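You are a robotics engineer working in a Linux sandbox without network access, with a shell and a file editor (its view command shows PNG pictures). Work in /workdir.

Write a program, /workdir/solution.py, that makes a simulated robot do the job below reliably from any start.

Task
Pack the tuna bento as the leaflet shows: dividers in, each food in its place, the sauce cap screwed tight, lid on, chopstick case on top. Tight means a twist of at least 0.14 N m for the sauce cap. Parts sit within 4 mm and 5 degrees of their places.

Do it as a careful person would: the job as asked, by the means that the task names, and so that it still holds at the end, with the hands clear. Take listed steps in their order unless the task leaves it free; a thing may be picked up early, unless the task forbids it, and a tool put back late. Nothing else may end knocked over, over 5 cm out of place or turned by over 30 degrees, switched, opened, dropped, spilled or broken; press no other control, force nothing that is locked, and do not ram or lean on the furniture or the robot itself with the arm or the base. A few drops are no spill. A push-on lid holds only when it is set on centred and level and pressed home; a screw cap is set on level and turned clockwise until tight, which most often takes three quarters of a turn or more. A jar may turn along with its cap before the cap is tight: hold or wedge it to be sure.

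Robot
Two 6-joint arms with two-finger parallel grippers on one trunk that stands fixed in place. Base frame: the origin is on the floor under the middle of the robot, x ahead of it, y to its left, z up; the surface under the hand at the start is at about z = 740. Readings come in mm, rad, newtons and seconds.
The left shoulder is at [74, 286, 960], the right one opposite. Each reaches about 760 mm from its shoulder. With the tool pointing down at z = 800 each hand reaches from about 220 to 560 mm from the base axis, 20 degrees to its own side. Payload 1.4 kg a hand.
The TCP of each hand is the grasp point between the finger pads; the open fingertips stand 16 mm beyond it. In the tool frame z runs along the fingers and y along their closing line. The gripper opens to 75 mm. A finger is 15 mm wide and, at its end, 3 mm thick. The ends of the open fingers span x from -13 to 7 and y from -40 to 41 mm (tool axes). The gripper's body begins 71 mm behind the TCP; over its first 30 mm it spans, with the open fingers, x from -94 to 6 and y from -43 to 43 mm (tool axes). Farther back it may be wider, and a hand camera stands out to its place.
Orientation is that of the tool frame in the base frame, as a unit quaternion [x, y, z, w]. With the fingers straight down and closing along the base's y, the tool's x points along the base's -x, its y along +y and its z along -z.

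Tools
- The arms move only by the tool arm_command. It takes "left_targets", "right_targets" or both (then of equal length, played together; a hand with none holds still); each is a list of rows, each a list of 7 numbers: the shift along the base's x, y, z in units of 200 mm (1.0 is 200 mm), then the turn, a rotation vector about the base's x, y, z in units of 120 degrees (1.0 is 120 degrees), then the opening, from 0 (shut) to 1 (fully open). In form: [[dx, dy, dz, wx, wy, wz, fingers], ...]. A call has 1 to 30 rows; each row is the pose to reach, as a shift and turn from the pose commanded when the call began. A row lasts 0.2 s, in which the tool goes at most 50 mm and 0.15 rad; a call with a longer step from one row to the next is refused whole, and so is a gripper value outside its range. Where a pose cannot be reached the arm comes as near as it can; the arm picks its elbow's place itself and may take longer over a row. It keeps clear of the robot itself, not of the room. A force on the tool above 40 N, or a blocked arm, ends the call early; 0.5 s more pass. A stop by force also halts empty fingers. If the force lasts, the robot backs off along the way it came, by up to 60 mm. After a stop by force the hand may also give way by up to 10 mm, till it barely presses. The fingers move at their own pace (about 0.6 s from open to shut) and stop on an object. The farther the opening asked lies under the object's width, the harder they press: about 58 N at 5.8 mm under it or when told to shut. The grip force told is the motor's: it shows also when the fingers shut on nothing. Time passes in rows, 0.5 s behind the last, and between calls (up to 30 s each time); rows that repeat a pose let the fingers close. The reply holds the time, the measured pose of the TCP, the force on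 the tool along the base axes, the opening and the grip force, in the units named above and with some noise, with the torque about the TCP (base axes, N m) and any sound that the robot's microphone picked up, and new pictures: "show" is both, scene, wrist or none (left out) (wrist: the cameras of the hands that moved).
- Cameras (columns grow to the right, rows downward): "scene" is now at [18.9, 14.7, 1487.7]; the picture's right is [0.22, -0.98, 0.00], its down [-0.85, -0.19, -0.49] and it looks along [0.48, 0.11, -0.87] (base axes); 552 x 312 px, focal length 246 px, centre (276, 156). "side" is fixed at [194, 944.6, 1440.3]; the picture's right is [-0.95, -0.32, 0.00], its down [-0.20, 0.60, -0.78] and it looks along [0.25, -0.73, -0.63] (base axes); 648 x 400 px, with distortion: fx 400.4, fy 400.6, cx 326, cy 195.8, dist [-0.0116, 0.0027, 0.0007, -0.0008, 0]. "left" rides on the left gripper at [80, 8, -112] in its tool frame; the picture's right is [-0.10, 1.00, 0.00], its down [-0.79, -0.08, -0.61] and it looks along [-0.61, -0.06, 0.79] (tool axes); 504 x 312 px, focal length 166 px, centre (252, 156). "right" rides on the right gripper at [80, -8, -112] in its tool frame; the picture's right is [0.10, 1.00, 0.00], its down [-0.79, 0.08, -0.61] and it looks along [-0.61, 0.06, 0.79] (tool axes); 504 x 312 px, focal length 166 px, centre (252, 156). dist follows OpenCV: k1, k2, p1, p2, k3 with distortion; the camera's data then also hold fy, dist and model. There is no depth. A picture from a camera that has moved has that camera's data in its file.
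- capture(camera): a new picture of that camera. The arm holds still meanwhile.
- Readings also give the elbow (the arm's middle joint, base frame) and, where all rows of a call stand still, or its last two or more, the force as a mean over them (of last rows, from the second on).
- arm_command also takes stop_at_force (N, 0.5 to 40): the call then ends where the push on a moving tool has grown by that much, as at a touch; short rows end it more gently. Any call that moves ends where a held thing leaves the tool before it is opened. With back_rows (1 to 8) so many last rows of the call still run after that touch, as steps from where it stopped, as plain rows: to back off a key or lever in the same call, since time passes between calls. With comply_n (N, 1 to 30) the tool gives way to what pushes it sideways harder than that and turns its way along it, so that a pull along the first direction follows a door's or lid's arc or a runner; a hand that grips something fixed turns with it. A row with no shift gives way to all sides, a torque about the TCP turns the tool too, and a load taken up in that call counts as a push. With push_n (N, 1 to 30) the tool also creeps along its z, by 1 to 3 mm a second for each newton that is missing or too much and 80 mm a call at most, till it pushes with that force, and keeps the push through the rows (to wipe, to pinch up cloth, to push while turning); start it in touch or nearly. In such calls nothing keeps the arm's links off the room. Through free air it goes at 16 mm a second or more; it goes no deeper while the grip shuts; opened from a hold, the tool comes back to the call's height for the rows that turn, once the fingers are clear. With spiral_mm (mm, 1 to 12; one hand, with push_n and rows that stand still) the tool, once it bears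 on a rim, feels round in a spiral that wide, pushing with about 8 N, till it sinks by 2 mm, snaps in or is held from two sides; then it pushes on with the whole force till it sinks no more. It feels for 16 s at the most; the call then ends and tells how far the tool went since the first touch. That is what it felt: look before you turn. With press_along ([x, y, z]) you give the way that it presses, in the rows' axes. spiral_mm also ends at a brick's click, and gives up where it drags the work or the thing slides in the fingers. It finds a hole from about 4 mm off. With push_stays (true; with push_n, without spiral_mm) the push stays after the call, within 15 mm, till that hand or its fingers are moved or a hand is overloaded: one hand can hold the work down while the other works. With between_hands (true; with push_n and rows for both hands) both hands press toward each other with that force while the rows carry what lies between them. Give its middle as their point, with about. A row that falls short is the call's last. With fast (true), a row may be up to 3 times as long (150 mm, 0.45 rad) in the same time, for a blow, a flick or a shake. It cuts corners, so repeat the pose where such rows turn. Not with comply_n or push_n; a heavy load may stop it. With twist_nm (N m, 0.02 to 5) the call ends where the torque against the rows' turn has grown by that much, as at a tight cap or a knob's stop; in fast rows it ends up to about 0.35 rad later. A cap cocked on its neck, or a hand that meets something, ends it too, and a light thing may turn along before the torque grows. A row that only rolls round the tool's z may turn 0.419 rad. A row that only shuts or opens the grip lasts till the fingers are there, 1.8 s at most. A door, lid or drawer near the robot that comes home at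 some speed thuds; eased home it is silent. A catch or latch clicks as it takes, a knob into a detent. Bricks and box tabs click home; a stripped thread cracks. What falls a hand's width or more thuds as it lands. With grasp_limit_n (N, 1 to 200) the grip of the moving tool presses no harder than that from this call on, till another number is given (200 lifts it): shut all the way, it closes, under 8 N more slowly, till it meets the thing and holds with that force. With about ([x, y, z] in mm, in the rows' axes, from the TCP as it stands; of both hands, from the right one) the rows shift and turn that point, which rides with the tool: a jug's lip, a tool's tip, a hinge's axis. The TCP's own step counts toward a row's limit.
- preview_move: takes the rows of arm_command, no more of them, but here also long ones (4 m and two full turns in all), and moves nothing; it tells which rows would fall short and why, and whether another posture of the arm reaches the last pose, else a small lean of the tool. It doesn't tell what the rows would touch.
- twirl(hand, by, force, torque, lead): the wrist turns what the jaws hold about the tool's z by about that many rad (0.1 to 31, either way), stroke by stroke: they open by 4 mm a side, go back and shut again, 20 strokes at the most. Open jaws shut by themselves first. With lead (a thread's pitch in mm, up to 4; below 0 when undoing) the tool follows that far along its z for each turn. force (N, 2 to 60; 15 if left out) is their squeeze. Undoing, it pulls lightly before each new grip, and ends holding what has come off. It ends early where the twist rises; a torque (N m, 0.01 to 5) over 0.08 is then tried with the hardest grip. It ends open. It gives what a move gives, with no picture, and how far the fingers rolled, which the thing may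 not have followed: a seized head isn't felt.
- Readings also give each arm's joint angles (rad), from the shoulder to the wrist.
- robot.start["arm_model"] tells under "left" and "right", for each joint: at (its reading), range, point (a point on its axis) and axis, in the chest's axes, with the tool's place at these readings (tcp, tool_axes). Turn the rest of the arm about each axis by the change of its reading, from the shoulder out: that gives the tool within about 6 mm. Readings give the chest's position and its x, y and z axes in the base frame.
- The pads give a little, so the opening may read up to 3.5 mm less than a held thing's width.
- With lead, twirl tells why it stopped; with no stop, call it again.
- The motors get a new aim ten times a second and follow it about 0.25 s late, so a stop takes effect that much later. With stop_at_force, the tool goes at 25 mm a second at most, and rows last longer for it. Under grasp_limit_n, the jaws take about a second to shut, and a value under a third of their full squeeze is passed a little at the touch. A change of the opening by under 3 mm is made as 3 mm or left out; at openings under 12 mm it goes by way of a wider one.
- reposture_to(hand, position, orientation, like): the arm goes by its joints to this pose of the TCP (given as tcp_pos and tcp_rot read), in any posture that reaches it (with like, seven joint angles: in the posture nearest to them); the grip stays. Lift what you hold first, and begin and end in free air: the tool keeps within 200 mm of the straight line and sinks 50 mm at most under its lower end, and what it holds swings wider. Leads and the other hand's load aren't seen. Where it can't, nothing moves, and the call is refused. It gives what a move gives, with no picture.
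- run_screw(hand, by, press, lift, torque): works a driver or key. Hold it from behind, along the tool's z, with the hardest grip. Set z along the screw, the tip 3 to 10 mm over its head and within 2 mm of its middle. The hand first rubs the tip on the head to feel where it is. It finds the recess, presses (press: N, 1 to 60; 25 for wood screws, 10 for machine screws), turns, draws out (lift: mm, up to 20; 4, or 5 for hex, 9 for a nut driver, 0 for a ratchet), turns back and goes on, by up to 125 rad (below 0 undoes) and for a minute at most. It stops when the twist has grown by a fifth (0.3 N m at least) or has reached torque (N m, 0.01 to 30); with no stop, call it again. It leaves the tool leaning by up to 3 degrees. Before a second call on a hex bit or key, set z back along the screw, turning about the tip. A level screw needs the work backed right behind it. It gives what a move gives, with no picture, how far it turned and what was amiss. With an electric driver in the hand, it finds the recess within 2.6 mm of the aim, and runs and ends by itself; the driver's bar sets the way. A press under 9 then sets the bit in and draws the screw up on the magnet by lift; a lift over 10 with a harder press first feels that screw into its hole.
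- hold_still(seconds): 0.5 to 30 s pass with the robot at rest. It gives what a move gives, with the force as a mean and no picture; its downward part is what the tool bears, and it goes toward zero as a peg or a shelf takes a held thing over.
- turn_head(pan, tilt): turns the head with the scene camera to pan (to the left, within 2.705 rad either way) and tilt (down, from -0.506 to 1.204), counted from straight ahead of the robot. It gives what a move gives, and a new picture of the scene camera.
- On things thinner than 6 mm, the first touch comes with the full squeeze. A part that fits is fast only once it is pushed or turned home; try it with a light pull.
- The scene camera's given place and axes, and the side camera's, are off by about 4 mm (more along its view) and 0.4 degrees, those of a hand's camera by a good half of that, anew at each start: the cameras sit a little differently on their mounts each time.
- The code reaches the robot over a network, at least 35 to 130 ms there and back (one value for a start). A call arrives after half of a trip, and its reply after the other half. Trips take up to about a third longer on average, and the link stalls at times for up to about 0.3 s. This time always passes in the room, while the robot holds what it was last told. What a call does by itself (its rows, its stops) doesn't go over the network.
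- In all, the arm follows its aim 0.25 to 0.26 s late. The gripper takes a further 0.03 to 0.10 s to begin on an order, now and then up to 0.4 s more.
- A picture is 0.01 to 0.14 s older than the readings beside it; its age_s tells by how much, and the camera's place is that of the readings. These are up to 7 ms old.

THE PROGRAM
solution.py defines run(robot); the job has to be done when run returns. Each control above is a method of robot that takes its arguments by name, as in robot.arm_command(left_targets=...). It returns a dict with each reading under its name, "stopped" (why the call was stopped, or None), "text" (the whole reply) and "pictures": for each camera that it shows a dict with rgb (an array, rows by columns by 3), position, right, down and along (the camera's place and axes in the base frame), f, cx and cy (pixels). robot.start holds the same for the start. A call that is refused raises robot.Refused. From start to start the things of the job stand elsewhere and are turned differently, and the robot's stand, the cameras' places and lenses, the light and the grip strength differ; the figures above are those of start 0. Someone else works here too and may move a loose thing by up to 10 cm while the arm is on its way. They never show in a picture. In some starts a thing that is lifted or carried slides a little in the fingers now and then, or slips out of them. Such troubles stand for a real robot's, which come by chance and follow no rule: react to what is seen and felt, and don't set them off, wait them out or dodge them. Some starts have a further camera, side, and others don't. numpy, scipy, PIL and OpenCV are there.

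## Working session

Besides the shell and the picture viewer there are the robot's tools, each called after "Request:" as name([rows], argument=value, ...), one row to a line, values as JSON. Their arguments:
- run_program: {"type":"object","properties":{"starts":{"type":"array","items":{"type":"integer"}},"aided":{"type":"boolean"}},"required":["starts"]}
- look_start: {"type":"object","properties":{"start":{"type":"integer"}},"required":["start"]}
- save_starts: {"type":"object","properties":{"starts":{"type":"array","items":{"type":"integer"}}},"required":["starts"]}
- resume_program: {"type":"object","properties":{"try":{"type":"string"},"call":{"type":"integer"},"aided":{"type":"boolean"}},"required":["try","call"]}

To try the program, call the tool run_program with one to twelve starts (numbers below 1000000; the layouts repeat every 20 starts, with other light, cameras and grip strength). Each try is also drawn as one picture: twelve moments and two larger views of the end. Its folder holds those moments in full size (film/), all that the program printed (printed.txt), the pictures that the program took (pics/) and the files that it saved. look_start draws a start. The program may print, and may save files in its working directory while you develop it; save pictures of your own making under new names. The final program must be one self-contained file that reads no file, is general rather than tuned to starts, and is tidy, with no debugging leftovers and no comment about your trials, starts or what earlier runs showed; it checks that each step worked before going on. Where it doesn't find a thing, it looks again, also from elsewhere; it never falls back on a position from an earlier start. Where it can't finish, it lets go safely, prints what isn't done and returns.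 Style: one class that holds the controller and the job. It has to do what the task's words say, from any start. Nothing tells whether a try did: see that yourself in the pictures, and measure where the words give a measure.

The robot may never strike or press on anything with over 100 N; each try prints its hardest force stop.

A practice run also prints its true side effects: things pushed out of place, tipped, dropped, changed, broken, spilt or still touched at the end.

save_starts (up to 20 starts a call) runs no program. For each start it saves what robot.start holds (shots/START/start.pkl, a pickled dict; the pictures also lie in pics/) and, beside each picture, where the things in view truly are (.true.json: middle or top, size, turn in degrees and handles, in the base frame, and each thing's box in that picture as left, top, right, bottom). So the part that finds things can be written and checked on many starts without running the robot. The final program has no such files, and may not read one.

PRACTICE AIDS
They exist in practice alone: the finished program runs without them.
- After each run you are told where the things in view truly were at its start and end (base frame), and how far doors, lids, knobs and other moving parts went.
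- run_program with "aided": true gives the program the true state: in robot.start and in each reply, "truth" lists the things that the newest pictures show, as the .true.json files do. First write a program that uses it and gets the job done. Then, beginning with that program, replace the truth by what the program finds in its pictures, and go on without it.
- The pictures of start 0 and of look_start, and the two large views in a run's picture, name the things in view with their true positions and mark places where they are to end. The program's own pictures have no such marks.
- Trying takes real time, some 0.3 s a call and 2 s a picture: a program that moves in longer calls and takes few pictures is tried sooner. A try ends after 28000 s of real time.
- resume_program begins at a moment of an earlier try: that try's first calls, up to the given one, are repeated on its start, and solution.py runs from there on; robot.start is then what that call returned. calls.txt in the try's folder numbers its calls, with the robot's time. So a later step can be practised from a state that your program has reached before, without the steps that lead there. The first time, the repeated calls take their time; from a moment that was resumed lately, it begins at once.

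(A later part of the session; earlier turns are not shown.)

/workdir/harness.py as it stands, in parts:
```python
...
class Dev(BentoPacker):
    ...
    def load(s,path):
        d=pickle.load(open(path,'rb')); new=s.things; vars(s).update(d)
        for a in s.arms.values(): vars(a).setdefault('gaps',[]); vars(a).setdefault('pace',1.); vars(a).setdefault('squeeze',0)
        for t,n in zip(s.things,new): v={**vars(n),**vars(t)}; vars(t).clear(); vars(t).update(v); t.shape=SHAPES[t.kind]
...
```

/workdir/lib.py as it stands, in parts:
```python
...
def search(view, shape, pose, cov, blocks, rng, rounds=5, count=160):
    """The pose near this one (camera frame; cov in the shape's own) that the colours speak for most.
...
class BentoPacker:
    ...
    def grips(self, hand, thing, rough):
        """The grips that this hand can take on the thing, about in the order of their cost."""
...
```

```bash
cd /workdir; cat > tmp/gs.py <<'E'
"""soft grips over runs: width/force after closing, after lift, later"""
import pickle,glob,re,numpy as np,sys
def stream(p):
    f=open(p,'rb')
    while True:
        try: yield pickle.load(f)
        except Exception: return
G=[]
for d in sorted(glob.glob('/workdir/runs/0[3-9]*_start*')):
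    try: L=open(d+'/log.txt').read().splitlines(); C=[c for c in stream(d+'/calls.pkl') if c[1]!='capture' and c[0]]
    except Exception: continue
    P=[(int(l[1:l.index(']')]),re.search(r'PICK (.*?) (left|right) .*open (\d+)/(\d+)',l)) for l in L if ' PICK ' in l]
    for i,(n,name,kw,r) in enumerate(C[:-3]):
        if kw.get('grasp_limit_n',99)<10 and any(p[0]<n for p in P):
            m=[p for p in P if p[0]<n][-1][1]
            if not m: continue
            h=m[2]; G.append(dict(run=d[14:],n=n,kind=m[1],hand=h,open=int(m[3]),nom=int(m[4]),lim=kw['grasp_limit_n'],rows=len(kw[h+'_targets']),dt=r['t']-C[i-1][3]['t'],w0=C[i-1][3][h+'_width'],w=[c[3][h+'_width'] for c in C[i:i+4]],g=[c[3][h+'_grip_force'] for c in C[i:i+4]],stop=(C[i+1][3].get('stopped') or '')[11:16]))
pickle.dump(G,open('/workdir/tmp/grips.pkl','wb'))
print(len(G),{(g['lim'],g['rows']) for g in G})
K={}
for g in G:
    if g['kind'] in('tuna','omelette','rice ball','roll'): K.setdefault((g['kind'],g['nom']),[]).append(g)
for k,v in sorted(K.items()):
    w=np.array([g['w'][2] for g in v]); med=np.median(w); print(k,len(v),'w',np.quantile(w,[.05,.5,.95]).round(1),'force0',np.quantile([g['g'][0] for g in v],[.05,.5,.95,1]).round(1),'force2',np.quantile([g['g'][2] for g in v],[.05,.5,.95]).round(1))
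    for g in v:
        if med*.6<g['w'][2]<med-1.6: print('    ',g['run'],g['n'],g['hand'][0],g['lim'],g['w0'],g['w'],g['g'],g['stop'],round(g['dt'],1))
E
python tmp/gs.py | cut -c1-150
```

```text
3840 {(3.5, 1), (1, 1), (3.5, 3), (1.2, 3), (2, 3), (1.5, 3)}
('omelette', 26) 259 w [22.3 24.6 25.6] force0 [ 1.5  4.8  7.3 18.6] force2 [1.1 4.8 6.9]
     042_start112 505 r 3.5 46.5 [21.7, 21.7, 21.7, 21.7] [15.5, 7.2, 6.7, 6.9]  3.3
     047_start227 455 r 2 34.4 [23.0, 34.1, 22.7, 34.7] [5.6, 0.1, 6.1, 0.1]  2.5
     047_start227 457 r 2 34.1 [22.7, 34.7, 22.7, 31.8] [6.1, 0.1, 5.5, 0.1]  2.6
     047_start227 459 r 2 34.7 [22.7, 31.8, 22.7, 34.7] [5.5, 0.1, 5.4, 0.0]  2.0
     047_start227 463 r 2 34.7 [23.4, 37.3, 22.7, 33.8] [2.9, 0.2, 5.4, 0.0]  1.8
     047_start227 465 r 2 37.3 [22.7, 33.8, 22.6, 36.5] [5.4, 0.0, 6.6, 0.0]  2.7
     047_start227 467 r 2 33.8 [22.6, 36.5, 22.2, 34.2] [6.6, 0.0, 6.4, 0.1]  2.6
     047_start227 469 r 2 36.5 [22.2, 34.2, 22.9, 33.0] [6.4, 0.1, 2.5, 0.1]  3.2
     047_start227 473 r 2 33.0 [23.4, 37.3, 22.9, 31.8] [1.6, 0.1, 3.1, 0.0]  1.8
     047_start227 475 r 2 37.3 [22.9, 31.8, 22.6, 33.6] [3.1, 0.0, 4.6, 0.1]  2.2
     047_start227 477 r 2 31.8 [22.6, 33.6, 22.2, 38.2] [4.6, 0.1, 6.7, 0.0]  1.8
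     047_start227 479 r 2 33.6 [22.2, 38.2, 22.2, 33.3] [6.7, 0.0, 6.1, 0.0]  2.6
     047_start227 481 r 2 38.2 [22.2, 33.3, 22.2, 37.1] [6.1, 0.0, 6.0, 0.1]  3.0
     047_start227 483 r 2 33.3 [22.2, 37.1, 22.7, 35.7] [6.0, 0.1, 3.3, 0.0]  2.6
     047_start227 487 r 2 35.7 [23.0, 37.0, 22.6, 35.5] [3.0, 0.1, 3.2, 0.0]  2.1
     047_start227 489 r 2 37.0 [22.6, 35.5, 22.1, 34.1] [3.2, 0.0, 6.4, 0.0]  2.1
     047_start227 491 r 2 35.5 [22.1, 34.1, 22.7, 36.6] [6.4, 0.0, 3.1, 0.1]  2.8
     047_start227 493 r 2 34.1 [22.7, 36.6, 22.4, 32.3] [3.1, 0.1, 4.8, 0.0]  2.1
     047_start227 495 r 2 36.6 [22.4, 32.3, 22.2, 34.1] [4.8, 0.0, 6.2, 0.1]  2.3
     047_start227 497 r 2 32.3 [22.2, 34.1, 22.7, 34.7] [6.2, 0.1, 3.0, 0.1]  2.4
     047_start227 501 r 2 34.7 [23.0, 34.9, 22.1, 33.1] [1.6, 0.1, 6.3, 0.0]  2.1
     047_start227 503 r 2 34.9 [22.1, 33.1, 22.1, 33.1] [6.3, 0.0, 6.4, 0.1]  2.4
     047_start288 442 r 1.2 37.1 [23.6, 33.5, 22.9, 37.8] [5.0, 0.0, 5.9, 0.2]  2.6
     047_start288 446 r 1.2 37.8 [23.4, 36.2, 22.9, 33.7] [3.4, 0.0, 5.7, 0.2]  2.1
     047_start288 448 r 1.2 36.2 [22.9, 33.7, 22.9, 35.6] [5.7, 0.2, 4.7, 0.1]  2.6
     047_start288 452 r 1.2 35.6 [23.8, 33.7, 22.9, 33.7] [1.0, 0.0, 5.6, 0.1]  1.9
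     047_start288 454 r 1.2 33.7 [22.9, 33.7, 22.9, 34.7] [5.6, 0.1, 5.8, 0.0]  2.3
     047_start288 464 r 1.2 38.0 [23.4, 33.3, 22.7, 36.5] [2.7, 0.0, 5.6, 0.0]  2.3
     047_start288 466 r 1.2 33.3 [22.7, 36.5, 22.7, 34.7] [5.6, 0.0, 5.8, 0.2]  2.5
     047_start288 470 r 1.2 34.7 [23.2, 33.1, 22.7, 37.4] [3.3, 0.1, 5.4, 0.1]  2.0
     047_start288 476 r 1.2 32.0 [23.2, 34.2, 22.9, 37.8] [2.7, 0.1, 3.6, 0.1]  1.7
     047_start288 480 r 1.2 37.8 [23.2, 33.1, 22.7, 37.4] [2.6, 0.0, 5.9, 0.1]  2.1
     047_start288 484 r 1.2 37.4 [23.0, 35.8, 22.3, 36.4] [3.9, 0.1, 4.9, 0.0]  2.0
     047_start288 486 r 1.2 35.8 [22.3, 36.4, 22.7, 35.5] [4.9, 0.0, 5.2, 0.0]  2.5
     047_start288 488 r 1.2 36.4 [22.7, 35.5, 22.9, 33.8] [5.2, 0.0, 3.9, 0.0]  2.5
     047_start288 490 r 1.2 35.5 [22.9, 33.8, 22.7, 36.5] [3.9, 0.0, 4.9, 0.2]  2.2
     047_start288 492 r 1.2 33.8 [22.7, 36.5, 22.5, 32.4] [4.9, 0.2, 5.9, 0.1]  2.0
     047_start288 494 r 1.2 36.5 [22.5, 32.4, 22.3, 34.4] [5.9, 0.1, 5.8, 0.0]  2.7
     047_start288 496 r 1.2 32.4 [22.3, 34.4, 22.9, 33.7] [5.8, 0.0, 2.7, 0.1]  2.1
     047_start288 498 r 1.2 34.4 [22.9, 33.7, 22.7, 34.6] [2.7, 0.1, 4.5, 0.0]  1.9
     047_start288 500 r 1.2 33.7 [22.7, 34.6, 22.9, 32.8] [4.5, 0.0, 2.6, 0.1]  1.9
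     047_start288 502 r 1.2 34.6 [22.9, 32.8, 22.3, 33.3] [2.6, 0.1, 5.7, 0.2]  1.8
('omelette', 42) 808 w [37.6 40.6 62.2] force0 [ 0.9  3.9  7.8 37.1] force2 [0.  3.6 7.5]
     031_start0 440 r 3.5 63.0 [38.7, 38.7, 38.7, 38.7] [7.0, 7.6, 6.9, 7.3]  3.2
     031_start0 481 r 3.5 62.7 [37.9, 37.9, 37.9, 37.9] [6.7, 6.7, 6.6, 6.1]  3.3
     031_start0 501 l 3.5 60.2 [37.8, 37.8, 37.8, 37.8] [7.6, 7.2, 7.6, 6.9]  2.5
     031_start0 533 l 3.5 49.8 [38.6, 38.6, 38.6, 38.6] [3.6, 3.6, 3.5, 3.7]  1.8
     031_start0 566 l 3.5 49.6 [38.4, 38.4, 38.4, 38.4] [4.3, 4.7, 4.8, 4.8]  2.0
     031_start0 595 l 3.5 51.0 [37.8, 37.8, 37.8, 37.8] [7.4, 7.0, 6.9, 7.7]  2.2
     031_start0 656 l 3.5 51.0 [37.8, 37.8, 37.8, 37.8] [7.9, 7.6, 7.5, 7.8]  1.8
     033_start10 462 l 3.5 63.0 [37.5, 37.8, 37.8, 37.8] [4.3, 7.9, 7.8, 7.7]  3.5
     033_start3 601 r 3.5 61.4 [38.1, 37.0, 37.0, 37.0] [14.8, 6.6, 6.5, 6.3]  2.6
     033_start3 619 l 3.5 61.8 [38.1, 38.1, 38.1, 38.1] [2.9, 2.6, 3.1, 2.2]  2.9
     042_start112 525 l 3.5 61.6 [36.5, 36.7, 36.7, 36.7] [20.2, 6.2, 6.7, 7.0]  3.4
     043_start247 336 r 3.5 61.9 [36.1, 36.4, 36.4, 62.4] [37.1, 7.6, 7.3, 0.1]  2.4
     043_start247 340 r 3.5 62.4 [38.6, 36.7, 36.7, 61.6] [0.0, 6.9, 6.6, 0.0]  2.6
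     043_start247 344 r 3.5 61.6 [39.8, 37.5, 37.5, 62.4] [0.1, 3.3, 4.1, 0.0]  2.5
     043_start247 348 r 3.5 62.4 [38.6, 36.7, 36.7, 61.6] [0.1, 7.7, 7.9, 0.0]  2.4
     043_start247 352 r 3.5 61.6 [39.5, 36.7, 36.7, 61.6] [0.1, 6.8, 6.7, 0.0]  2.4
     043_start247 356 r 3.5 61.6 [38.1, 36.7, 36.7, 61.6] [1.5, 6.8, 7.2, 0.0]  2.4
     043_start327 132 r 3.5 62.3 [41.4, 40.2, 37.0, 37.0] [1.4, 0.1, 3.9, 4.7]  2.4
     043_start327 137 r 3.5 62.0 [43.0, 39.1, 36.4, 36.4] [0.0, 0.0, 7.9, 7.6]  2.2
     043_start327 142 r 3.5 62.4 [43.4, 39.3, 36.5, 36.5] [0.0, 0.0, 6.4, 6.6]  2.2
     043_start327 147 r 3.5 62.4 [43.5, 40.5, 37.2, 37.2] [0.0, 0.0, 3.3, 3.6]  2.2
     043_start327 152 r 3.5 62.2 [41.2, 38.4, 35.8, 36.3] [0.0, 0.9, 9.7, 7.7]  2.7
     043_start327 157 r 3.5 62.3 [41.3, 38.4, 37.1, 37.1] [0.0, 0.4, 3.3, 3.7]  2.4
     043_start327 162 r 3.5 62.2 [43.1, 40.0, 37.0, 37.0] [0.1, 0.0, 4.2, 4.6]  2.2
     043_start327 167 r 3.5 61.9 [42.8, 38.9, 36.3, 36.3] [0.0, 0.1, 7.8, 7.9]  2.2
     043_start327 369 r 3.5 61.7 [42.7, 38.6, 36.0, 36.0] [0.0, 0.0, 7.7, 7.3]  2.2
     043_start327 374 r 3.5 62.0 [43.0, 39.1, 36.3, 36.3] [0.1, 0.0, 7.0, 6.5]  2.3
     043_start327 379 r 3.5 62.2 [44.2, 38.2, 36.8, 36.8] [0.0, 0.0, 3.2, 3.2]  2.7
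     043_start327 384 r 3.5 61.7 [42.8, 38.8, 36.1, 36.1] [0.1, 0.1, 7.2, 6.8]  2.2
     043_start327 389 r 3.5 62.2 [43.1, 39.1, 36.3, 36.3] [0.1, 0.0, 6.4, 6.5]  2.2
     043_start327 394 r 3.5 62.2 [43.3, 39.2, 36.3, 36.3] [0.1, 0.1, 6.4, 5.9]  2.2
     043_start327 399 r 3.5 62.2 [41.2, 40.5, 36.0, 36.0] [0.1, 0.0, 7.4, 6.8]  2.2
     043_start327 404 r 3.5 62.0 [44.0, 39.9, 36.5, 36.5] [0.0, 0.0, 4.0, 3.9]  2.0
     043_start327 409 r 3.5 61.6 [42.6, 38.6, 36.5, 33.7] [0.1, 0.2, 0.0, 6.4]  2.2
     046_start207 426 r 3.5 61.6 [39.5, 62.3, 38.4, 61.9] [7.8, 0.1, 3.2, 0.1]  2.7
     046_start207 430 r 3.5 61.9 [40.3, 62.3, 38.8, 61.6] [3.2, 0.0, 11.2, 0.1]  2.1
     046_start207 436 r 3.5 61.9 [39.1, 62.3, 38.8, 61.9] [6.3, 0.1, 7.4, 0.1]  2.2
     046_start207 442 r 3.5 62.3 [39.1, 61.9, 38.4, 62.3] [7.4, 0.1, 12.0, 0.0]  2.2
     046_start207 446 r 3.5 62.3 [39.1, 61.9, 38.4, 62.3] [7.2, 0.0, 11.4, 0.0]  2.4
     046_start207 450 r 3.5 62.3 [39.1, 61.9, 38.4, 62.3] [7.2, 0.1, 12.5, 0.1]  2.4
     046_start207 474 r 3.5 62.3 [39.1, 61.9, 38.0, 61.6] [7.0, 0.0, 4.7, 0.0]  2.1
     046_start207 478 r 3.5 61.6 [39.1, 61.9, 38.4, 62.3] [5.8, 0.0, 11.2, 0.0]  2.1
     046_start207 486 r 3.5 62.3 [39.1, 62.3, 38.8, 61.9] [5.1, 0.1, 7.1, 0.1]  2.2
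     046_start207 488 r 3.5 62.3 [38.8, 61.9, 38.4, 62.3] [7.1, 0.1, 12.0, 0.1]  2.3
     046_start207 500 r 3.5 62.3 [39.1, 62.3, 38.8, 61.9] [5.1, 0.1, 7.0, 0.1]  2.2
     046_start207 502 r 3.5 62.3 [38.8, 61.9, 38.4, 62.3] [7.0, 0.1, 11.4, 0.1]  2.1
     046_start207 504 r 3.5 61.9 [38.4, 62.3, 38.8, 61.6] [11.4, 0.1, 6.1, 0.0]  2.6
     046_start207 506 r 3.5 62.3 [38.8, 61.6, 38.0, 61.9] [6.1, 0.0, 11.9, 0.1]  2.2
     046_start207 508 r 3.5 61.6 [38.0, 61.9, 38.8, 61.6] [11.9, 0.1, 7.1, 0.0]  2.2
     046_start207 510 r 3.5 61.9 [38.8, 61.6, 38.0, 61.9] [7.1, 0.0, 11.4, 0.0]  2.4
     046_start207 512 r 3.5 61.6 [38.0, 61.9, 38.8, 61.9] [11.4, 0.0, 5.4, 0.1]  2.1
     046_start207 514 r 3.5 61.9 [38.8, 61.9, 38.8, 61.6] [5.4, 0.1, 7.2, 0.0]  2.2
     046_start207 516 r 3.5 61.9 [38.8, 61.6, 38.8, 61.9] [7.2, 0.0, 6.4, 0.0]  2.2
     046_start207 518 r 3.5 61.6 [38.8, 61.9, 38.4, 61.6] [6.4, 0.0, 7.4, 0.1]  2.2
     046_start207 520 r 3.5 61.9 [38.4, 61.6, 37.2, 61.9] [7.4, 0.1, 18.5, 0.0]  2.2
     046_start207 522 r 3.5 61.6 [37.2, 61.9, 38.4, 62.3] [18.5, 0.0, 7.6, 0.1]  2.8
     046_start207 526 r 3.5 62.3 [39.1, 62.3, 38.8, 61.6] [4.6, 0.1, 6.6, 0.0]  2.2
     046_start207 528 r 3.5 62.3 [38.8, 61.6, 38.0, 61.9] [6.6, 0.0, 11.3, 0.1]  2.4
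     046_start207 530 r 3.5 61.6 [38.0, 61.9, 38.8, 61.9] [11.3, 0.1, 5.3, 0.0]  2.6
     046_start207 532 r 3.5 61.9 [38.8, 61.9, 38.4, 62.3] [5.3, 0.0, 7.4, 0.1]  2.2
     046_start207 534 r 3.5 61.9 [38.4, 62.3, 38.8, 61.9] [7.4, 0.1, 6.4, 0.0]  2.1
     046_start207 536 r 3.5 62.3 [38.8, 61.9, 38.8, 61.9] [6.4, 0.0, 5.6, 0.2]  2.4
     046_start207 538 r 3.5 61.9 [38.8, 61.9, 38.4, 62.3] [5.6, 0.2, 7.7, 0.1]  2.3
     046_start207 542 r 3.5 62.3 [39.1, 62.3, 38.8, 61.6] [3.9, 0.0, 6.6, 0.0]  2.2
     046_start207 544 r 3.5 62.3 [38.8, 61.6, 38.0, 61.9] [6.6, 0.0, 10.6, 0.1]  2.4
     046_start207 546 r 3.5 61.6 [38.0, 61.9, 38.8, 61.9] [10.6, 0.1, 5.3, 0.0]  2.1
     046_start207 548 r 3.5 61.9 [38.8, 61.9, 38.4, 61.6] [5.3, 0.0, 7.7, 0.0]  2.4
     046_start207 550 r 3.5 61.9 [38.4, 61.6, 38.0, 61.9] [7.7, 0.0, 10.8, 0.0]  2.1
     046_start207 552 r 3.5 61.6 [38.0, 61.9, 38.4, 62.3] [10.8, 0.0, 7.6, 0.0]  2.2
     046_start207 554 r 3.5 61.9 [38.4, 62.3, 38.8, 61.9] [7.6, 0.0, 6.2, 0.1]  2.2
     046_start207 556 r 3.5 62.3 [38.8, 61.9, 38.8, 61.9] [6.2, 0.1, 6.4, 0.1]  2.5
     046_start207 558 r 3.5 61.9 [38.8, 61.9, 38.4, 62.3] [6.4, 0.1, 6.6, 0.0]  2.2
     047_start100 474 r 1.2 60.0 [39.0, 38.1, 38.4, 38.4] [6.7, 6.1, 5.5, 6.0]  3.1
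     047_start105 532 l 1.2 56.7 [36.9, 38.2, 38.2, 38.2] [16.0, 5.7, 5.6, 6.3]  3.0
     047_start207 158 r 1.2 60.0 [39.5, 51.7, 38.8, 52.8] [7.7, 0.1, 6.3, 0.0]  3.3
     047_start207 192 r 1.2 53.6 [40.7, 53.6, 36.5, 53.2] [0.9, 0.1, 5.4, 0.0]  2.0
     047_start207 194 r 1.2 53.6 [36.5, 53.2, 38.0, 50.9] [5.4, 0.0, 5.3, 0.1]  2.6
     047_start207 198 r 1.2 50.9 [39.1, 49.0, 38.0, 48.3] [1.0, 0.0, 4.6, 0.1]  1.8
     047_start207 200 r 1.2 49.0 [38.0, 48.3, 38.8, 51.7] [4.6, 0.1, 2.7, 0.0]  2.0
     047_start207 202 r 1.2 48.3 [38.8, 51.7, 37.6, 52.8] [2.7, 0.0, 6.5, 0.1]  1.8
     047_start207 204 r 1.2 51.7 [37.6, 52.8, 37.6, 52.8] [6.5, 0.1, 6.3, 0.1]  2.8
     047_start207 206 r 1.2 52.8 [37.6, 52.8, 37.2, 50.2] [6.3, 0.1, 6.3, 0.2]  2.7
     047_start207 208 r 1.2 52.8 [37.2, 50.2, 38.8, 49.8] [6.3, 0.2, 1.8, 0.1]  2.7
     047_start207 210 r 1.2 50.2 [38.8, 49.8, 37.6, 51.7] [1.8, 0.1, 5.6, 0.1]  1.8
     047_start207 212 r 1.2 49.8 [37.6, 51.7, 37.6, 52.4] [5.6, 0.1, 5.4, 0.1]  2.0
     047_start207 214 r 1.2 51.7 [37.6, 52.4, 38.0, 54.0] [5.4, 0.1, 3.6, 0.0]  2.1
     047_start207 218 r 1.2 54.0 [39.1, 49.0, 37.2, 51.3] [0.6, 0.1, 6.6, 0.1]  2.1
     047_start207 220 r 1.2 49.0 [37.2, 51.3, 38.8, 53.6] [6.6, 0.1, 1.5, 0.0]  2.4
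     047_start207 222 r 1.2 51.3 [38.8, 53.6, 38.4, 50.2] [1.5, 0.0, 3.2, 0.2]  2.0
     047_start207 224 r 1.2 53.6 [38.4, 50.2, 38.4, 51.7] [3.2, 0.2, 1.5, 0.1]  2.2
     047_start207 226 r 1.2 50.2 [38.4, 51.7, 38.8, 47.9] [1.5, 0.1, 1.1, 0.0]  1.8
     047_start207 228 r 1.2 51.7 [38.8, 47.9, 38.8, 52.1] [1.1, 0.0, 1.2, 0.0]  2.0
     047_start207 232 r 1.2 52.1 [39.1, 53.2, 37.6, 52.8] [1.1, 0.1, 4.2, 0.0]  2.0
     047_start207 234 r 1.2 53.2 [37.6, 52.8, 37.6, 53.6] [4.2, 0.0, 4.8, 0.0]  2.2
     047_start227 186 r 2 48.2 [41.4, 53.4, 38.4, 53.4] [1.7, 0.0, 14.9, 0.0]  1.7
     047_start227 192 r 2 53.0 [41.3, 51.2, 38.7, 49.8] [1.3, 0.0, 18.7, 0.0]  2.1
     047_start227 202 r 2 52.5 [40.8, 52.6, 38.1, 49.8] [1.6, 0.0, 3.8, 0.1]  2.0
     047_start243 192 r 1.2 53.4 [40.8, 53.7, 37.5, 51.0] [0.4, 0.1, 16.8, 0.1]  1.9
     047_start243 222 r 1.2 53.1 [40.2, 50.4, 37.8, 51.0] [0.9, 0.0, 1.9, 0.1]  2.0
     047_start243 230 r 1.2 51.9 [39.3, 53.4, 38.1, 53.1] [3.0, 0.0, 5.9, 0.1]  2.0
     047_start243 232 r 1.2 53.4 [38.1, 53.1, 38.4, 53.4] [5.9, 0.1, 5.4, 0.0]  2.7
     047_start262 229 r 2 51.1 [41.4, 53.3, 38.9, 50.5] [1.7, 0.0, 20.2, 0.0]  1.8
     052_start600 488 r 1.2 59.8 [42.0, 36.7, 37.4, 37.4] [1.0, 0.1, 5.6, 5.8] row 4 2.6
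     052_start600 514 l 1.2 61.7 [36.5, 36.7, 36.7, 36.7] [6.6, 5.8, 5.9, 5.7]  3.6
('rice ball', 29) 26 w [27.8 27.8 28.4] force0 [2.8 5.9 6.6 6.8] force2 [3.2 5.8 6.6]
('rice ball', 31) 138 w [ 0.  29.8 34. ] force0 [ 1.7  5.   7.7 29.4] force2 [1.7 5.  8.4]
     030_start0 278 l 3.5 51.2 [27.5, 27.5, 27.5, 27.5] [8.0, 7.6, 7.5, 7.6]  2.9
     030_start3 184 l 3.5 51.1 [27.8, 27.8, 27.8, 27.8] [6.6, 7.0, 6.5, 6.3]  3.4
     030_start9 150 r 3.5 39.0 [27.8, 27.8, 27.8, 27.8] [5.3, 4.7, 5.3, 4.9]  2.0
     031_start3 828 l 3.5 51.1 [27.8, 27.8, 27.8, 27.8] [6.1, 6.8, 6.5, 6.6]  3.4
     031_start7 697 l 3.5 50.9 [27.7, 27.7, 27.7, 27.7] [6.0, 6.3, 5.9, 6.2]  3.4
     032_start0 628 l 3.5 51.0 [27.8, 27.8, 27.8, 27.8] [4.8, 4.4, 5.0, 4.2]  2.9
     032_start7 639 r 3.5 49.7 [27.6, 27.6, 27.6, 27.6] [6.2, 6.0, 6.3, 6.0]  3.4
     033_start3 701 l 3.5 51.1 [28.1, 28.1, 28.1, 28.1] [4.6, 5.3, 4.9, 5.0]  2.7
     033_start9 536 r 3.5 50.7 [27.6, 27.6, 27.6, 27.6] [5.8, 5.5, 5.7, 5.7]  3.4
     036_start11 577 l 3.5 51.0 [27.5, 27.5, 27.5, 27.5] [8.6, 7.5, 7.4, 7.8]  2.8
     036_start13 531 r 3.5 51.1 [27.6, 27.6, 27.6, 27.6] [7.7, 7.3, 8.2, 8.4]  3.0
     042_start107 587 l 3.5 51.2 [27.2, 27.2, 27.2, 27.2] [7.7, 7.4, 8.0, 8.0]  2.8
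     042_start109 530 r 3.5 38.2 [27.7, 27.7, 27.7, 27.7] [7.0, 6.9, 7.2, 7.3]  2.5
     042_start119 665 r 3.5 37.8 [27.8, 27.8, 27.8, 27.8] [6.4, 5.6, 6.3, 6.0]  2.5
     051_start493 613 r 1.2 45.1 [27.8, 27.8, 27.8, 27.8] [5.3, 5.4, 5.0, 5.4]  2.4
     052_start600 640 l 1.2 50.9 [27.6, 27.6, 27.6, 27.6] [6.0, 5.9, 5.7, 5.7]  3.6
     052_start603 545 l 1.2 51.5 [28.1, 28.1, 28.1, 28.1] [4.2, 3.6, 3.8, 4.0]  2.9
     052_start611 553 l 1.2 51.2 [28.1, 28.1, 28.1, 28.1] [4.9, 5.6, 5.0, 5.6]  2.7
('rice ball', 48) 426 w [45.2 46.6 68.1] force0 [ 1.2  3.9  7.9 19.7] force2 [0.  3.8 7.8]
     033_start2 542 l 3.5 67.5 [44.4, 43.0, 43.0, 43.0] [18.8, 6.7, 6.5, 6.4]  2.5
     042_start106 554 l 3.5 67.8 [42.8, 43.5, 43.5, 43.5] [3.3, 7.5, 8.0, 7.6]  3.2
     042_start106 582 l 3.5 57.0 [43.5, 43.5, 43.5, 43.5] [6.9, 6.6, 6.4, 7.4]  2.3
     042_start106 604 l 3.5 55.5 [43.8, 43.8, 43.8, 43.8] [5.7, 5.8, 6.1, 5.9]  2.1
     042_start106 626 l 3.5 55.8 [44.0, 43.8, 43.8, 43.8] [5.6, 5.7, 5.2, 5.6]  2.1
     051_start497 689 l 1.2 68.6 [44.9, 44.9, 44.9, 44.9] [6.0, 6.3, 6.2, 5.6]  3.6
('roll', 32) 495 w [24.8 29.  51.8] force0 [ 0.5  2.2  8.  21.4] force2 [0.1 2.1 7.6]
     030_start9 293 l 3.5 52.5 [26.3, 26.3, 26.3, 26.3] [6.8, 7.3, 7.0, 6.8]  2.8
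     031_start0 1036 l 3.5 51.2 [25.1, 25.4, 25.4, 25.4] [17.4, 7.5, 7.5, 7.2]  3.2
     031_start1 701 l 3.5 52.5 [26.3, 26.3, 26.3, 26.3] [6.8, 6.6, 6.8, 6.9]  2.7
< truncated lines 181-368 >
....5, 17.5, 30.5] [6.5, 0.1, 6.5, 0.1]  2.5
     047_start262 295 r 2 31.5 [17.5, 30.5, 18.1, 32.1] [6.5, 0.1, 2.5, 0.0]  2.7
     047_start262 297 r 2 30.5 [18.1, 32.1, 17.8, 31.8] [2.5, 0.0, 4.9, 0.1]  2.0
     047_start262 299 r 2 32.1 [17.8, 31.8, 17.6, 30.7] [4.9, 0.1, 4.6, 0.0]  2.2
     047_start262 301 r 2 31.8 [17.6, 30.7, 18.1, 33.0] [4.6, 0.0, 2.3, 0.1]  2.0
     047_start262 303 r 2 30.7 [18.1, 33.0, 17.8, 31.8] [2.3, 0.1, 4.4, 0.0]  2.0
     047_start262 305 r 2 33.0 [17.8, 31.8, 17.5, 32.5] [4.4, 0.0, 6.3, 0.0]  2.2
     047_start262 307 r 2 31.8 [17.5, 32.5, 17.6, 30.7] [6.3, 0.0, 6.4, 0.0]  2.7
     047_start262 309 r 2 32.5 [17.6, 30.7, 18.1, 30.9] [6.4, 0.0, 2.9, 0.1]  2.3
     047_start262 311 r 2 30.7 [18.1, 30.9, 18.3, 29.3] [2.9, 0.1, 1.8, 0.0]  2.0
     047_start262 313 r 2 30.9 [18.3, 29.3, 17.5, 33.5] [1.8, 0.0, 6.2, 0.1]  2.0
     047_start262 315 r 2 29.3 [17.5, 33.5, 17.5, 29.5] [6.2, 0.1, 6.4, 0.1]  2.5
     047_start262 317 r 2 33.5 [17.5, 29.5, 18.1, 30.0] [6.4, 0.1, 2.7, 0.1]  2.7
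     047_start262 319 r 2 29.5 [18.1, 30.0, 17.6, 28.7] [2.7, 0.1, 3.9, 0.0]  2.0
     047_start262 321 r 2 30.0 [17.6, 28.7, 17.5, 29.5] [3.9, 0.0, 6.0, 0.0]  2.0
     047_start262 323 r 2 28.7 [17.5, 29.5, 18.1, 33.0] [6.0, 0.0, 2.8, 0.0]  2.5
     047_start262 325 r 2 29.5 [18.1, 33.0, 17.6, 31.6] [2.8, 0.0, 4.8, 0.0]  1.9
     047_start262 327 r 2 33.0 [17.6, 31.6, 17.5, 28.6] [4.8, 0.0, 6.0, 0.1]  2.2
     047_start262 329 r 2 31.6 [17.5, 28.6, 17.4, 30.4] [6.0, 0.1, 6.3, 0.2]  2.7
     047_start262 331 r 2 28.6 [17.4, 30.4, 17.9, 30.9] [6.3, 0.2, 3.1, 0.1]  2.5
     047_start262 333 r 2 30.4 [17.9, 30.9, 17.4, 32.3] [3.1, 0.1, 6.1, 0.0]  2.0
     047_start262 335 r 2 30.9 [17.4, 32.3, 17.9, 30.9] [6.1, 0.0, 3.1, 0.0]  2.5
     047_start288 360 r 1.2 30.2 [20.5, 31.7, 18.5, 33.7] [1.9, 0.1, 5.9, 0.1]  1.8
     047_start288 362 r 1.2 31.7 [18.5, 33.7, 18.5, 32.6] [5.9, 0.1, 5.4, 0.2]  2.6
     047_start288 364 r 1.2 33.7 [18.5, 32.6, 18.5, 32.6] [5.4, 0.2, 5.2, 0.0]  2.6
     047_start288 366 r 1.2 32.6 [18.5, 32.6, 18.5, 32.6] [5.2, 0.0, 5.8, 0.0]  2.0
     047_start288 368 r 1.2 32.6 [18.5, 32.6, 18.2, 31.1] [5.8, 0.0, 5.5, 0.1]  2.2
     047_start288 372 r 1.2 31.1 [18.7, 33.7, 18.4, 32.4] [2.3, 0.1, 3.8, 0.0]  2.0
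     047_start288 374 r 1.2 33.7 [18.4, 32.4, 18.2, 31.1] [3.8, 0.0, 5.6, 0.0]  2.2
     047_start288 376 r 1.2 32.4 [18.2, 31.1, 18.5, 28.4] [5.6, 0.0, 2.9, 0.2]  2.7
     047_start288 378 r 1.2 31.1 [18.5, 28.4, 18.0, 31.0] [2.9, 0.2, 5.3, 0.0]  1.9
     047_start288 380 r 1.2 28.4 [18.0, 31.0, 18.5, 29.5] [5.3, 0.0, 2.4, 0.0]  2.6
     047_start288 382 r 1.2 31.0 [18.5, 29.5, 18.0, 29.0] [2.4, 0.0, 5.4, 0.0]  1.9
     047_start288 384 r 1.2 29.5 [18.0, 29.0, 17.8, 31.0] [5.4, 0.0, 5.8, 0.1]  2.4
     047_start288 386 r 1.2 29.0 [17.8, 31.0, 18.4, 32.4] [5.8, 0.1, 2.2, 0.1]  2.7
     047_start288 388 r 1.2 31.0 [18.4, 32.4, 17.8, 29.9] [2.2, 0.1, 5.9, 0.1]  2.0
     047_start288 390 r 1.2 32.4 [17.8, 29.9, 17.8, 32.9] [5.9, 0.1, 5.3, 0.0]  2.8
     047_start288 392 r 1.2 29.9 [17.8, 32.9, 17.6, 30.8] [5.3, 0.0, 4.2, 0.0]  2.0
     047_start288 394 r 1.2 32.9 [17.6, 30.8, 18.4, 29.2] [4.2, 0.0, 3.3, 0.1]  2.7
     047_start288 396 r 1.2 30.8 [18.4, 29.2, 18.2, 34.0] [3.3, 0.1, 4.4, 0.1]  2.0
     047_start288 398 r 1.2 29.2 [18.2, 34.0, 17.8, 30.8] [4.4, 0.1, 5.0, 0.2]  1.9
     047_start288 400 r 1.2 34.0 [17.8, 30.8, 17.8, 29.7] [5.0, 0.2, 5.9, 0.0]  2.9
     047_start288 402 r 1.2 30.8 [17.8, 29.7, 18.2, 33.1] [5.9, 0.0, 2.4, 0.1]  2.7
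     047_start288 404 r 1.2 29.7 [18.2, 33.1, 18.4, 28.4] [2.4, 0.1, 2.0, 0.0]  1.9
     047_start288 406 r 1.2 33.1 [18.4, 28.4, 17.8, 32.8] [2.0, 0.0, 5.6, 0.1]  2.1
     047_start288 408 r 1.2 28.4 [17.8, 32.8, 18.2, 29.2] [5.6, 0.1, 2.6, 0.0]  2.6
     047_start288 410 r 1.2 32.8 [18.2, 29.2, 17.8, 30.8] [2.6, 0.0, 5.5, 0.0]  1.9
     047_start288 412 r 1.2 29.2 [17.8, 30.8, 17.8, 29.7] [5.5, 0.0, 5.3, 0.0]  2.5
     047_start288 414 r 1.2 30.8 [17.8, 29.7, 18.2, 33.1] [5.3, 0.0, 2.7, 0.1]  2.5
     052_start600 379 r 1.2 41.8 [18.2, 18.5, 18.5, 18.5] [5.7, 5.6, 5.4, 5.6]  3.4
('tuna', 44) 1079 w [39.9 42.6 64. ] force0 [ 1.   3.7  7.3 20.9] force2 [0.1 3.5 7. ]
     031_start3 641 l 3.5 64.8 [38.5, 39.2, 39.2, 39.2] [18.0, 6.6, 6.8, 6.2]  3.3
     031_start5 773 l 3.5 56.8 [40.0, 40.0, 40.0, 40.0] [7.3, 7.2, 7.0, 7.5]  2.9
     031_start5 790 l 3.5 64.0 [40.2, 40.2, 40.2, 40.2] [6.5, 6.0, 6.1, 6.8]  3.0
     031_start5 828 l 3.5 64.0 [40.2, 40.2, 40.2, 40.2] [7.3, 6.8, 6.3, 6.7]  3.1
     031_start5 861 l 3.5 64.0 [40.2, 40.2, 40.2, 40.2] [6.6, 6.8, 6.5, 6.9]  3.0
     031_start7 229 l 3.5 63.8 [40.1, 40.1, 40.1, 40.1] [19.7, 7.2, 6.7, 7.1]  3.2
     031_start7 355 l 3.5 64.9 [40.7, 40.7, 40.7, 40.7] [7.3, 6.9, 7.6, 7.5]  3.3
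     032_start5 252 l 3.5 64.0 [38.8, 39.6, 39.6, 39.6] [3.0, 7.8, 7.8, 7.5]  3.5
     032_start7 279 l 3.5 63.7 [39.6, 39.0, 39.0, 39.0] [0.2, 6.3, 6.1, 6.7]  3.0
     032_start7 386 l 3.5 65.0 [39.5, 39.5, 39.5, 39.5] [15.7, 7.9, 8.0, 7.8]  3.3
     033_start3 318 r 3.5 64.0 [40.3, 40.7, 40.7, 40.7] [18.4, 8.5, 7.6, 7.6]  3.1
     033_start7 377 r 3.5 64.0 [40.3, 40.3, 40.3, 40.3] [17.4, 6.8, 6.7, 6.7]  2.5
     036_start11 376 l 3.5 64.9 [40.9, 40.9, 40.9, 40.9] [7.2, 6.5, 6.9, 6.3]  3.3
     036_start16 248 r 3.5 63.9 [40.7, 40.9, 40.9, 40.9] [7.2, 6.2, 7.1, 6.7]  3.3
     036_start16 274 r 3.5 63.0 [39.1, 40.0, 40.0, 40.0] [2.9, 7.3, 7.2, 7.4]  3.2
     036_start16 305 l 3.5 63.9 [40.2, 40.2, 40.2, 40.2] [6.3, 5.9, 6.0, 5.7]  3.0
     036_start18 218 l 3.5 63.9 [40.6, 39.4, 39.4, 39.4] [15.7, 6.5, 6.5, 6.3]  2.5
     036_start18 250 l 3.5 51.2 [40.0, 40.0, 40.0, 40.0] [4.4, 4.2, 4.0, 4.1]  1.9
     042_start101 214 l 3.5 63.7 [38.5, 37.1, 37.1, 37.1] [3.1, 8.2, 8.1, 7.1]  3.4
     042_start101 243 l 3.5 51.0 [38.5, 38.5, 38.5, 38.5] [2.7, 2.7, 2.9, 2.7]  2.1
     042_start107 238 l 3.5 64.0 [40.8, 40.0, 40.0, 40.0] [19.9, 7.3, 7.0, 7.2]  2.4
     046_start207 184 r 3.5 63.8 [41.0, 63.8, 40.7, 63.8] [10.7, 0.1, 20.9, 0.1]  2.2
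     046_start207 186 r 3.5 63.8 [40.7, 63.8, 40.7, 63.5] [20.9, 0.1, 6.5, 0.0]  2.3
     046_start207 188 r 3.5 63.8 [40.7, 63.5, 39.1, 63.8] [6.5, 0.0, 7.4, 0.2]  2.2
     046_start207 190 r 3.5 63.5 [39.1, 63.8, 40.3, 64.2] [7.4, 0.2, 6.1, 0.1]  2.6
     046_start207 408 r 3.5 63.8 [41.0, 63.8, 40.7, 63.8] [5.2, 0.1, 5.0, 0.1]  2.2
     046_start207 410 r 3.5 63.8 [40.7, 63.8, 40.7, 63.8] [5.0, 0.1, 5.7, 0.1]  2.4
     046_start207 670 r 3.5 63.8 [42.6, 63.5, 39.9, 64.6] [3.3, 0.0, 0.3, 0.2]  2.1
     046_start207 672 r 3.5 63.5 [39.9, 64.6, 40.7, 63.8] [0.3, 0.2, 5.9, 0.0]  2.9
     046_start207 676 r 3.5 63.8 [41.0, 63.8, 40.7, 63.5] [5.3, 0.1, 6.6, 0.0]  2.2
     046_start207 678 r 3.5 63.8 [40.7, 63.5, 40.7, 63.8] [6.6, 0.0, 5.8, 0.0]  2.2
     046_start207 680 r 3.5 63.5 [40.7, 63.8, 40.7, 63.5] [5.8, 0.0, 7.2, 0.1]  2.2
     046_start207 684 r 3.5 63.5 [41.8, 63.8, 39.9, 63.8] [2.4, 0.0, 10.4, 0.1]  2.1
     046_start207 686 r 3.5 63.8 [39.9, 63.8, 40.3, 63.8] [10.4, 0.1, 9.8, 0.0]  2.2
     046_start207 688 r 3.5 63.8 [40.3, 63.8, 40.7, 63.5] [9.8, 0.0, 6.8, 0.2]  2.2
     046_start207 692 r 3.5 63.5 [42.2, 63.8, 39.9, 63.8] [2.2, 0.0, 10.1, 0.0]  2.2
     046_start207 694 r 3.5 63.8 [39.9, 63.8, 40.3, 63.8] [10.1, 0.0, 10.2, 0.2]  2.2
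     046_start207 696 r 3.5 63.8 [40.3, 63.8, 40.7, 63.5] [10.2, 0.2, 6.7, 0.1]  2.1
     046_start207 698 r 3.5 63.8 [40.7, 63.5, 40.7, 63.8] [6.7, 0.1, 5.2, 0.1]  2.2
     046_start207 700 r 3.5 63.5 [40.7, 63.8, 40.7, 63.5] [5.2, 0.1, 7.4, 0.1]  2.2
     046_start207 704 r 3.5 63.5 [41.8, 63.8, 40.3, 63.8] [2.5, 0.0, 10.8, 0.1]  2.2
     046_start207 706 r 3.5 63.8 [40.3, 63.8, 40.7, 63.5] [10.8, 0.1, 6.7, 0.2]  2.2
     047_start100 389 l 1.2 64.5 [39.9, 40.2, 40.2, 40.2] [5.8, 6.2, 5.7, 5.9]  3.0
     047_start104 383 r 1.2 63.0 [40.6, 40.6, 40.6, 40.6] [5.7, 5.5, 4.9, 5.0]  3.2
     047_start105 361 l 1.2 64.5 [40.8, 39.8, 40.0, 40.0] [11.8, 6.2, 6.0, 6.1]  3.2
     047_start121 319 l 1.2 62.9 [39.4, 40.6, 40.6, 40.6] [2.8, 5.7, 5.3, 5.3]  3.2
     047_start121 412 l 1.2 49.7 [39.6, 40.1, 40.1, 40.1] [7.1, 5.5, 5.8, 5.4]  2.6
     047_start207 400 r 1.2 51.3 [42.6, 55.5, 39.9, 52.4] [2.3, 0.2, 2.4, 0.0]  1.7
     047_start227 409 r 2 52.6 [41.4, 51.4, 39.4, 55.0] [4.6, 0.0, 1.1, 0.1]  2.0
     047_start243 69 r 1.2 55.5 [42.9, 51.0, 40.8, 55.8] [2.5, 0.0, 6.5, 0.0]  1.9
     047_start243 71 r 1.2 51.0 [40.8, 55.8, 40.8, 51.9] [6.5, 0.0, 6.2, 0.1]  2.3
     047_start243 87 r 1.2 54.3 [42.0, 52.8, 40.2, 52.2] [2.6, 0.0, 6.4, 0.1]  2.0
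     047_start243 89 r 1.2 52.8 [40.2, 52.2, 40.2, 55.2] [6.4, 0.1, 5.3, 0.0]  2.5
     047_start243 91 r 1.2 52.2 [40.2, 55.2, 40.2, 52.2] [5.3, 0.0, 6.0, 0.1]  2.4
     047_start243 93 r 1.2 55.2 [40.2, 52.2, 40.2, 53.1] [6.0, 0.1, 5.4, 0.0]  2.8
     047_start243 101 r 1.2 52.8 [41.1, 51.3, 39.6, 51.6] [2.5, 0.0, 6.2, 0.1]  1.9
     047_start243 103 r 1.2 51.3 [39.6, 51.6, 40.5, 54.3] [6.2, 0.1, 3.3, 0.0]  2.5
     047_start243 105 r 1.2 51.6 [40.5, 54.3, 40.2, 51.0] [3.3, 0.0, 4.1, 0.0]  2.0
     047_start243 111 r 1.2 53.4 [41.4, 55.5, 40.8, 55.8] [1.1, 0.0, 2.5, 0.1]  1.9
     047_start243 115 r 1.2 55.8 [41.1, 54.0, 39.9, 52.8] [2.0, 0.1, 5.4, 0.1]  2.0
     047_start243 119 r 1.2 52.8 [41.4, 51.3, 40.2, 51.0] [1.4, 0.0, 4.9, 0.1]  1.9
     047_start243 121 r 1.2 51.3 [40.2, 51.0, 40.2, 55.8] [4.9, 0.1, 5.0, 0.1]  1.8
     047_start243 129 r 1.2 50.4 [41.4, 53.4, 39.0, 54.3] [1.0, 0.0, 5.7, 0.0]  1.8
     047_start243 131 r 1.2 53.4 [39.0, 54.3, 40.2, 54.0] [5.7, 0.0, 4.6, 0.0]  2.4
     047_start243 133 r 1.2 54.3 [40.2, 54.0, 39.9, 55.8] [4.6, 0.0, 5.2, 0.1]  2.1
     047_start243 141 r 1.2 53.4 [41.4, 52.5, 40.8, 50.7] [0.6, 0.1, 1.9, 0.0]  1.9
     047_start243 435 r 1.2 55.5 [42.9, 54.0, 39.9, 54.3] [3.7, 0.1, 4.1, 0.1]  1.9
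     047_start243 441 r 1.2 53.7 [41.1, 52.2, 39.9, 51.9] [2.8, 0.1, 6.7, 0.0]  2.0
     047_start243 443 r 1.2 52.2 [39.9, 51.9, 39.3, 55.5] [6.7, 0.0, 3.1, 0.1]  2.7
     047_start243 445 r 1.2 51.9 [39.3, 55.5, 40.2, 51.3] [3.1, 0.1, 3.2, 0.1]  2.5
     047_start243 447 r 1.2 55.5 [40.2, 51.3, 38.4, 56.4] [3.2, 0.1, 16.6, 0.0]  2.2
     047_start243 449 r 1.2 51.3 [38.4, 56.4, 40.5, 54.6] [16.6, 0.0, 1.8, 0.1]  1.8
     047_start243 451 r 1.2 56.4 [40.5, 54.6, 39.6, 52.5] [1.8, 0.1, 4.7, 0.0]  2.2
     047_start243 453 r 1.2 54.6 [39.6, 52.5, 39.9, 54.0] [4.7, 0.0, 3.3, 0.0]  2.2
     047_start243 455 r 1.2 52.5 [39.9, 54.0, 39.3, 52.2] [3.3, 0.0, 6.2, 0.1]  1.9
     047_start243 457 r 1.2 54.0 [39.3, 52.2, 39.9, 51.9] [6.2, 0.1, 3.7, 0.1]  2.9
     047_start243 459 r 1.2 52.2 [39.9, 51.9, 39.6, 52.5] [3.7, 0.1, 4.0, 0.1]  2.0
     047_start243 461 r 1.2 51.9 [39.6, 52.5, 40.2, 50.1] [4.0, 0.1, 2.5, 0.1]  1.9
     047_start243 463 r 1.2 52.5 [40.2, 50.1, 40.5, 53.4] [2.5, 0.1, 2.0, 0.1]  2.0
     047_start243 465 r 1.2 50.1 [40.5, 53.4, 40.5, 55.5] [2.0, 0.1, 1.3, 0.0]  1.8
     047_start243 467 r 1.2 53.4 [40.5, 55.5, 40.2, 52.2] [1.3, 0.0, 2.6, 0.1]  1.9
     047_start243 469 r 1.2 55.5 [40.2, 52.2, 39.9, 54.9] [2.6, 0.1, 3.8, 0.1]  2.4
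     047_start243 471 r 1.2 52.2 [39.9, 54.9, 39.6, 52.5] [3.8, 0.1, 4.3, 0.0]  2.0
     047_start243 473 r 1.2 54.9 [39.6, 52.5, 40.2, 51.0] [4.3, 0.0, 2.5, 0.1]  2.1
     047_start243 475 r 1.2 52.5 [40.2, 51.0, 36.9, 55.2] [2.5, 0.1, 4.1, 0.1]  2.0
     047_start243 477 r 1.2 51.0 [36.9, 55.2, 39.3, 50.4] [4.1, 0.1, 1.1, 0.0]  2.5
     047_start243 479 r 1.2 55.2 [39.3, 50.4, 38.4, 52.2] [1.1, 0.0, 5.2, 0.0]  2.1
     047_start243 481 r 1.2 50.4 [38.4, 52.2, 39.3, 56.4] [5.2, 0.0, 0.6, 0.0]  2.0
     047_start243 483 r 1.2 52.2 [39.3, 56.4, 38.4, 51.3] [0.6, 0.0, 4.2, 0.0]  2.0
     047_start243 485 r 1.2 56.4 [38.4, 51.3, 38.7, 54.9] [4.2, 0.0, 3.2, 0.0]  2.4
     047_start243 487 r 1.2 51.3 [38.7, 54.9, 39.0, 53.1] [3.2, 0.0, 1.7, 0.0]  1.9
     047_start243 489 r 1.2 54.9 [39.0, 53.1, 38.1, 55.2] [1.7, 0.0, 5.2, 0.0]  2.2
     047_start243 491 r 1.2 53.1 [38.1, 55.2, 38.1, 54.0] [5.2, 0.0, 5.5, 0.0]  2.2
     047_start243 493 r 1.2 55.2 [38.1, 54.0, 38.7, 52.8] [5.5, 0.0, 3.0, 0.0]  2.3
     047_start243 495 r 1.2 54.0 [38.7, 52.8, 37.8, 54.9] [3.0, 0.0, 5.4, 0.1]  2.2
     047_start243 497 r 1.2 52.8 [37.8, 54.9, 39.3, 50.1] [5.4, 0.1, 2.4, 0.1]  2.8
     047_start243 499 r 1.2 54.9 [39.3, 50.1, 38.1, 53.1] [2.4, 0.1, 4.6, 0.0]  2.2
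     047_start243 501 r 1.2 50.1 [38.1, 53.1, 38.1, 52.2] [4.6, 0.0, 5.0, 0.0]  2.0
     047_start243 503 r 1.2 53.1 [38.1, 52.2, 39.3, 53.4] [5.0, 0.0, 0.8, 0.1]  2.1
     047_start243 505 r 1.2 52.2 [39.3, 53.4, 39.0, 50.7] [0.8, 0.1, 2.3, 0.0]  2.0
     047_start243 507 r 1.2 53.4 [39.0, 50.7, 39.3, 51.0] [2.3, 0.0, 2.3, 0.2]  2.0
     047_start262 132 r 2 55.6 [42.8, 52.9, 40.0, 50.4] [1.8, 0.0, 1.6, 0.1]  1.9
     047_start288 72 r 1.2 55.4 [42.8, 50.9, 39.4, 55.6] [2.5, 0.1, 1.4, 0.1]  1.9
     047_start288 74 r 1.2 50.9 [39.4, 55.6, 40.7, 51.7] [1.4, 0.1, 5.1, 0.0]  2.3
     047_start288 78 r 1.2 51.7 [41.9, 52.9, 40.9, 54.7] [1.5, 0.0, 4.1, 0.1]  1.7
     047_start288 84 r 1.2 52.0 [42.1, 53.3, 40.9, 49.9] [0.9, 0.1, 3.9, 0.1]  1.7
     047_start288 86 r 1.2 53.3 [40.9, 49.9, 40.9, 54.7] [3.9, 0.1, 3.6, 0.0]  1.9
     047_start288 90 r 1.2 54.7 [41.9, 52.9, 40.9, 51.8] [1.5, 0.0, 4.5, 0.1]  1.9
     047_start288 96 r 1.2 55.1 [42.1, 52.2, 39.8, 52.9] [0.9, 0.1, 7.1, 0.1]  2.0
     047_start288 100 r 1.2 52.9 [41.2, 50.2, 40.9, 52.9] [2.2, 0.1, 2.9, 0.0]  1.9
     047_start288 102 r 1.2 50.2 [40.9, 52.9, 40.7, 51.7] [2.9, 0.0, 4.5, 0.0]  1.7
     047_start288 104 r 1.2 52.9 [40.7, 51.7, 40.5, 51.5] [4.5, 0.0, 5.1, 0.1]  1.9
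     047_start288 114 r 1.2 53.3 [41.6, 55.4, 40.3, 55.4] [1.6, 0.0, 5.3, 0.1]  1.9
     047_start288 116 r 1.2 55.4 [40.3, 55.4, 40.3, 54.4] [5.3, 0.1, 4.7, 0.0]  2.3
     047_start288 122 r 1.2 53.6 [41.0, 52.0, 39.2, 51.1] [2.3, 0.0, 6.6, 0.0]  2.0
     047_start288 124 r 1.2 52.0 [39.2, 51.1, 39.2, 56.3] [6.6, 0.0, 6.6, 0.0]  2.4
     047_start288 126 r 1.2 51.1 [39.2, 56.3, 40.7, 53.6] [6.6, 0.0, 2.1, 0.1]  2.5
     047_start288 128 r 1.2 56.3 [40.7, 53.6, 40.9, 50.8] [2.1, 0.1, 0.9, 0.0]  2.2
     047_start288 132 r 1.2 50.8 [41.0, 54.0, 37.4, 54.5] [0.8, 0.0, 14.8, 0.0]  1.8
     047_start288 134 r 1.2 54.0 [37.4, 54.5, 39.4, 53.5] [14.8, 0.0, 4.2, 0.0]  2.7
     047_start288 136 r 1.2 54.5 [39.4, 53.5, 40.5, 55.4] [4.2, 0.0, 0.8, 0.1]  2.1
     047_start288 138 r 1.2 53.5 [40.5, 55.4, 40.0, 50.0] [0.8, 0.1, 2.4, 0.1]  1.9
     047_start288 140 r 1.2 55.4 [40.0, 50.0, 40.3, 53.3] [2.4, 0.1, 1.3, 0.1]  2.1
     047_start288 142 r 1.2 50.0 [40.3, 53.3, 40.5, 52.6] [1.3, 0.1, 1.1, 0.0]  1.7
     047_start288 144 r 1.2 53.3 [40.5, 52.6, 40.0, 49.9] [1.1, 0.0, 2.1, 0.2]  1.9
     051_start493 358 l 1.2 64.6 [39.8, 40.7, 40.7, 40.7] [3.5, 6.4, 6.3, 5.7]  3.2
     052_start601 359 r 1.2 64.7 [40.7, 40.1, 39.9, 39.9] [20.2, 6.1, 6.0, 5.5]  3.0
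     052_start601 376 l 1.2 63.0 [39.9, 39.9, 39.9, 39.9] [4.9, 5.3, 6.1, 5.1]  2.9
```

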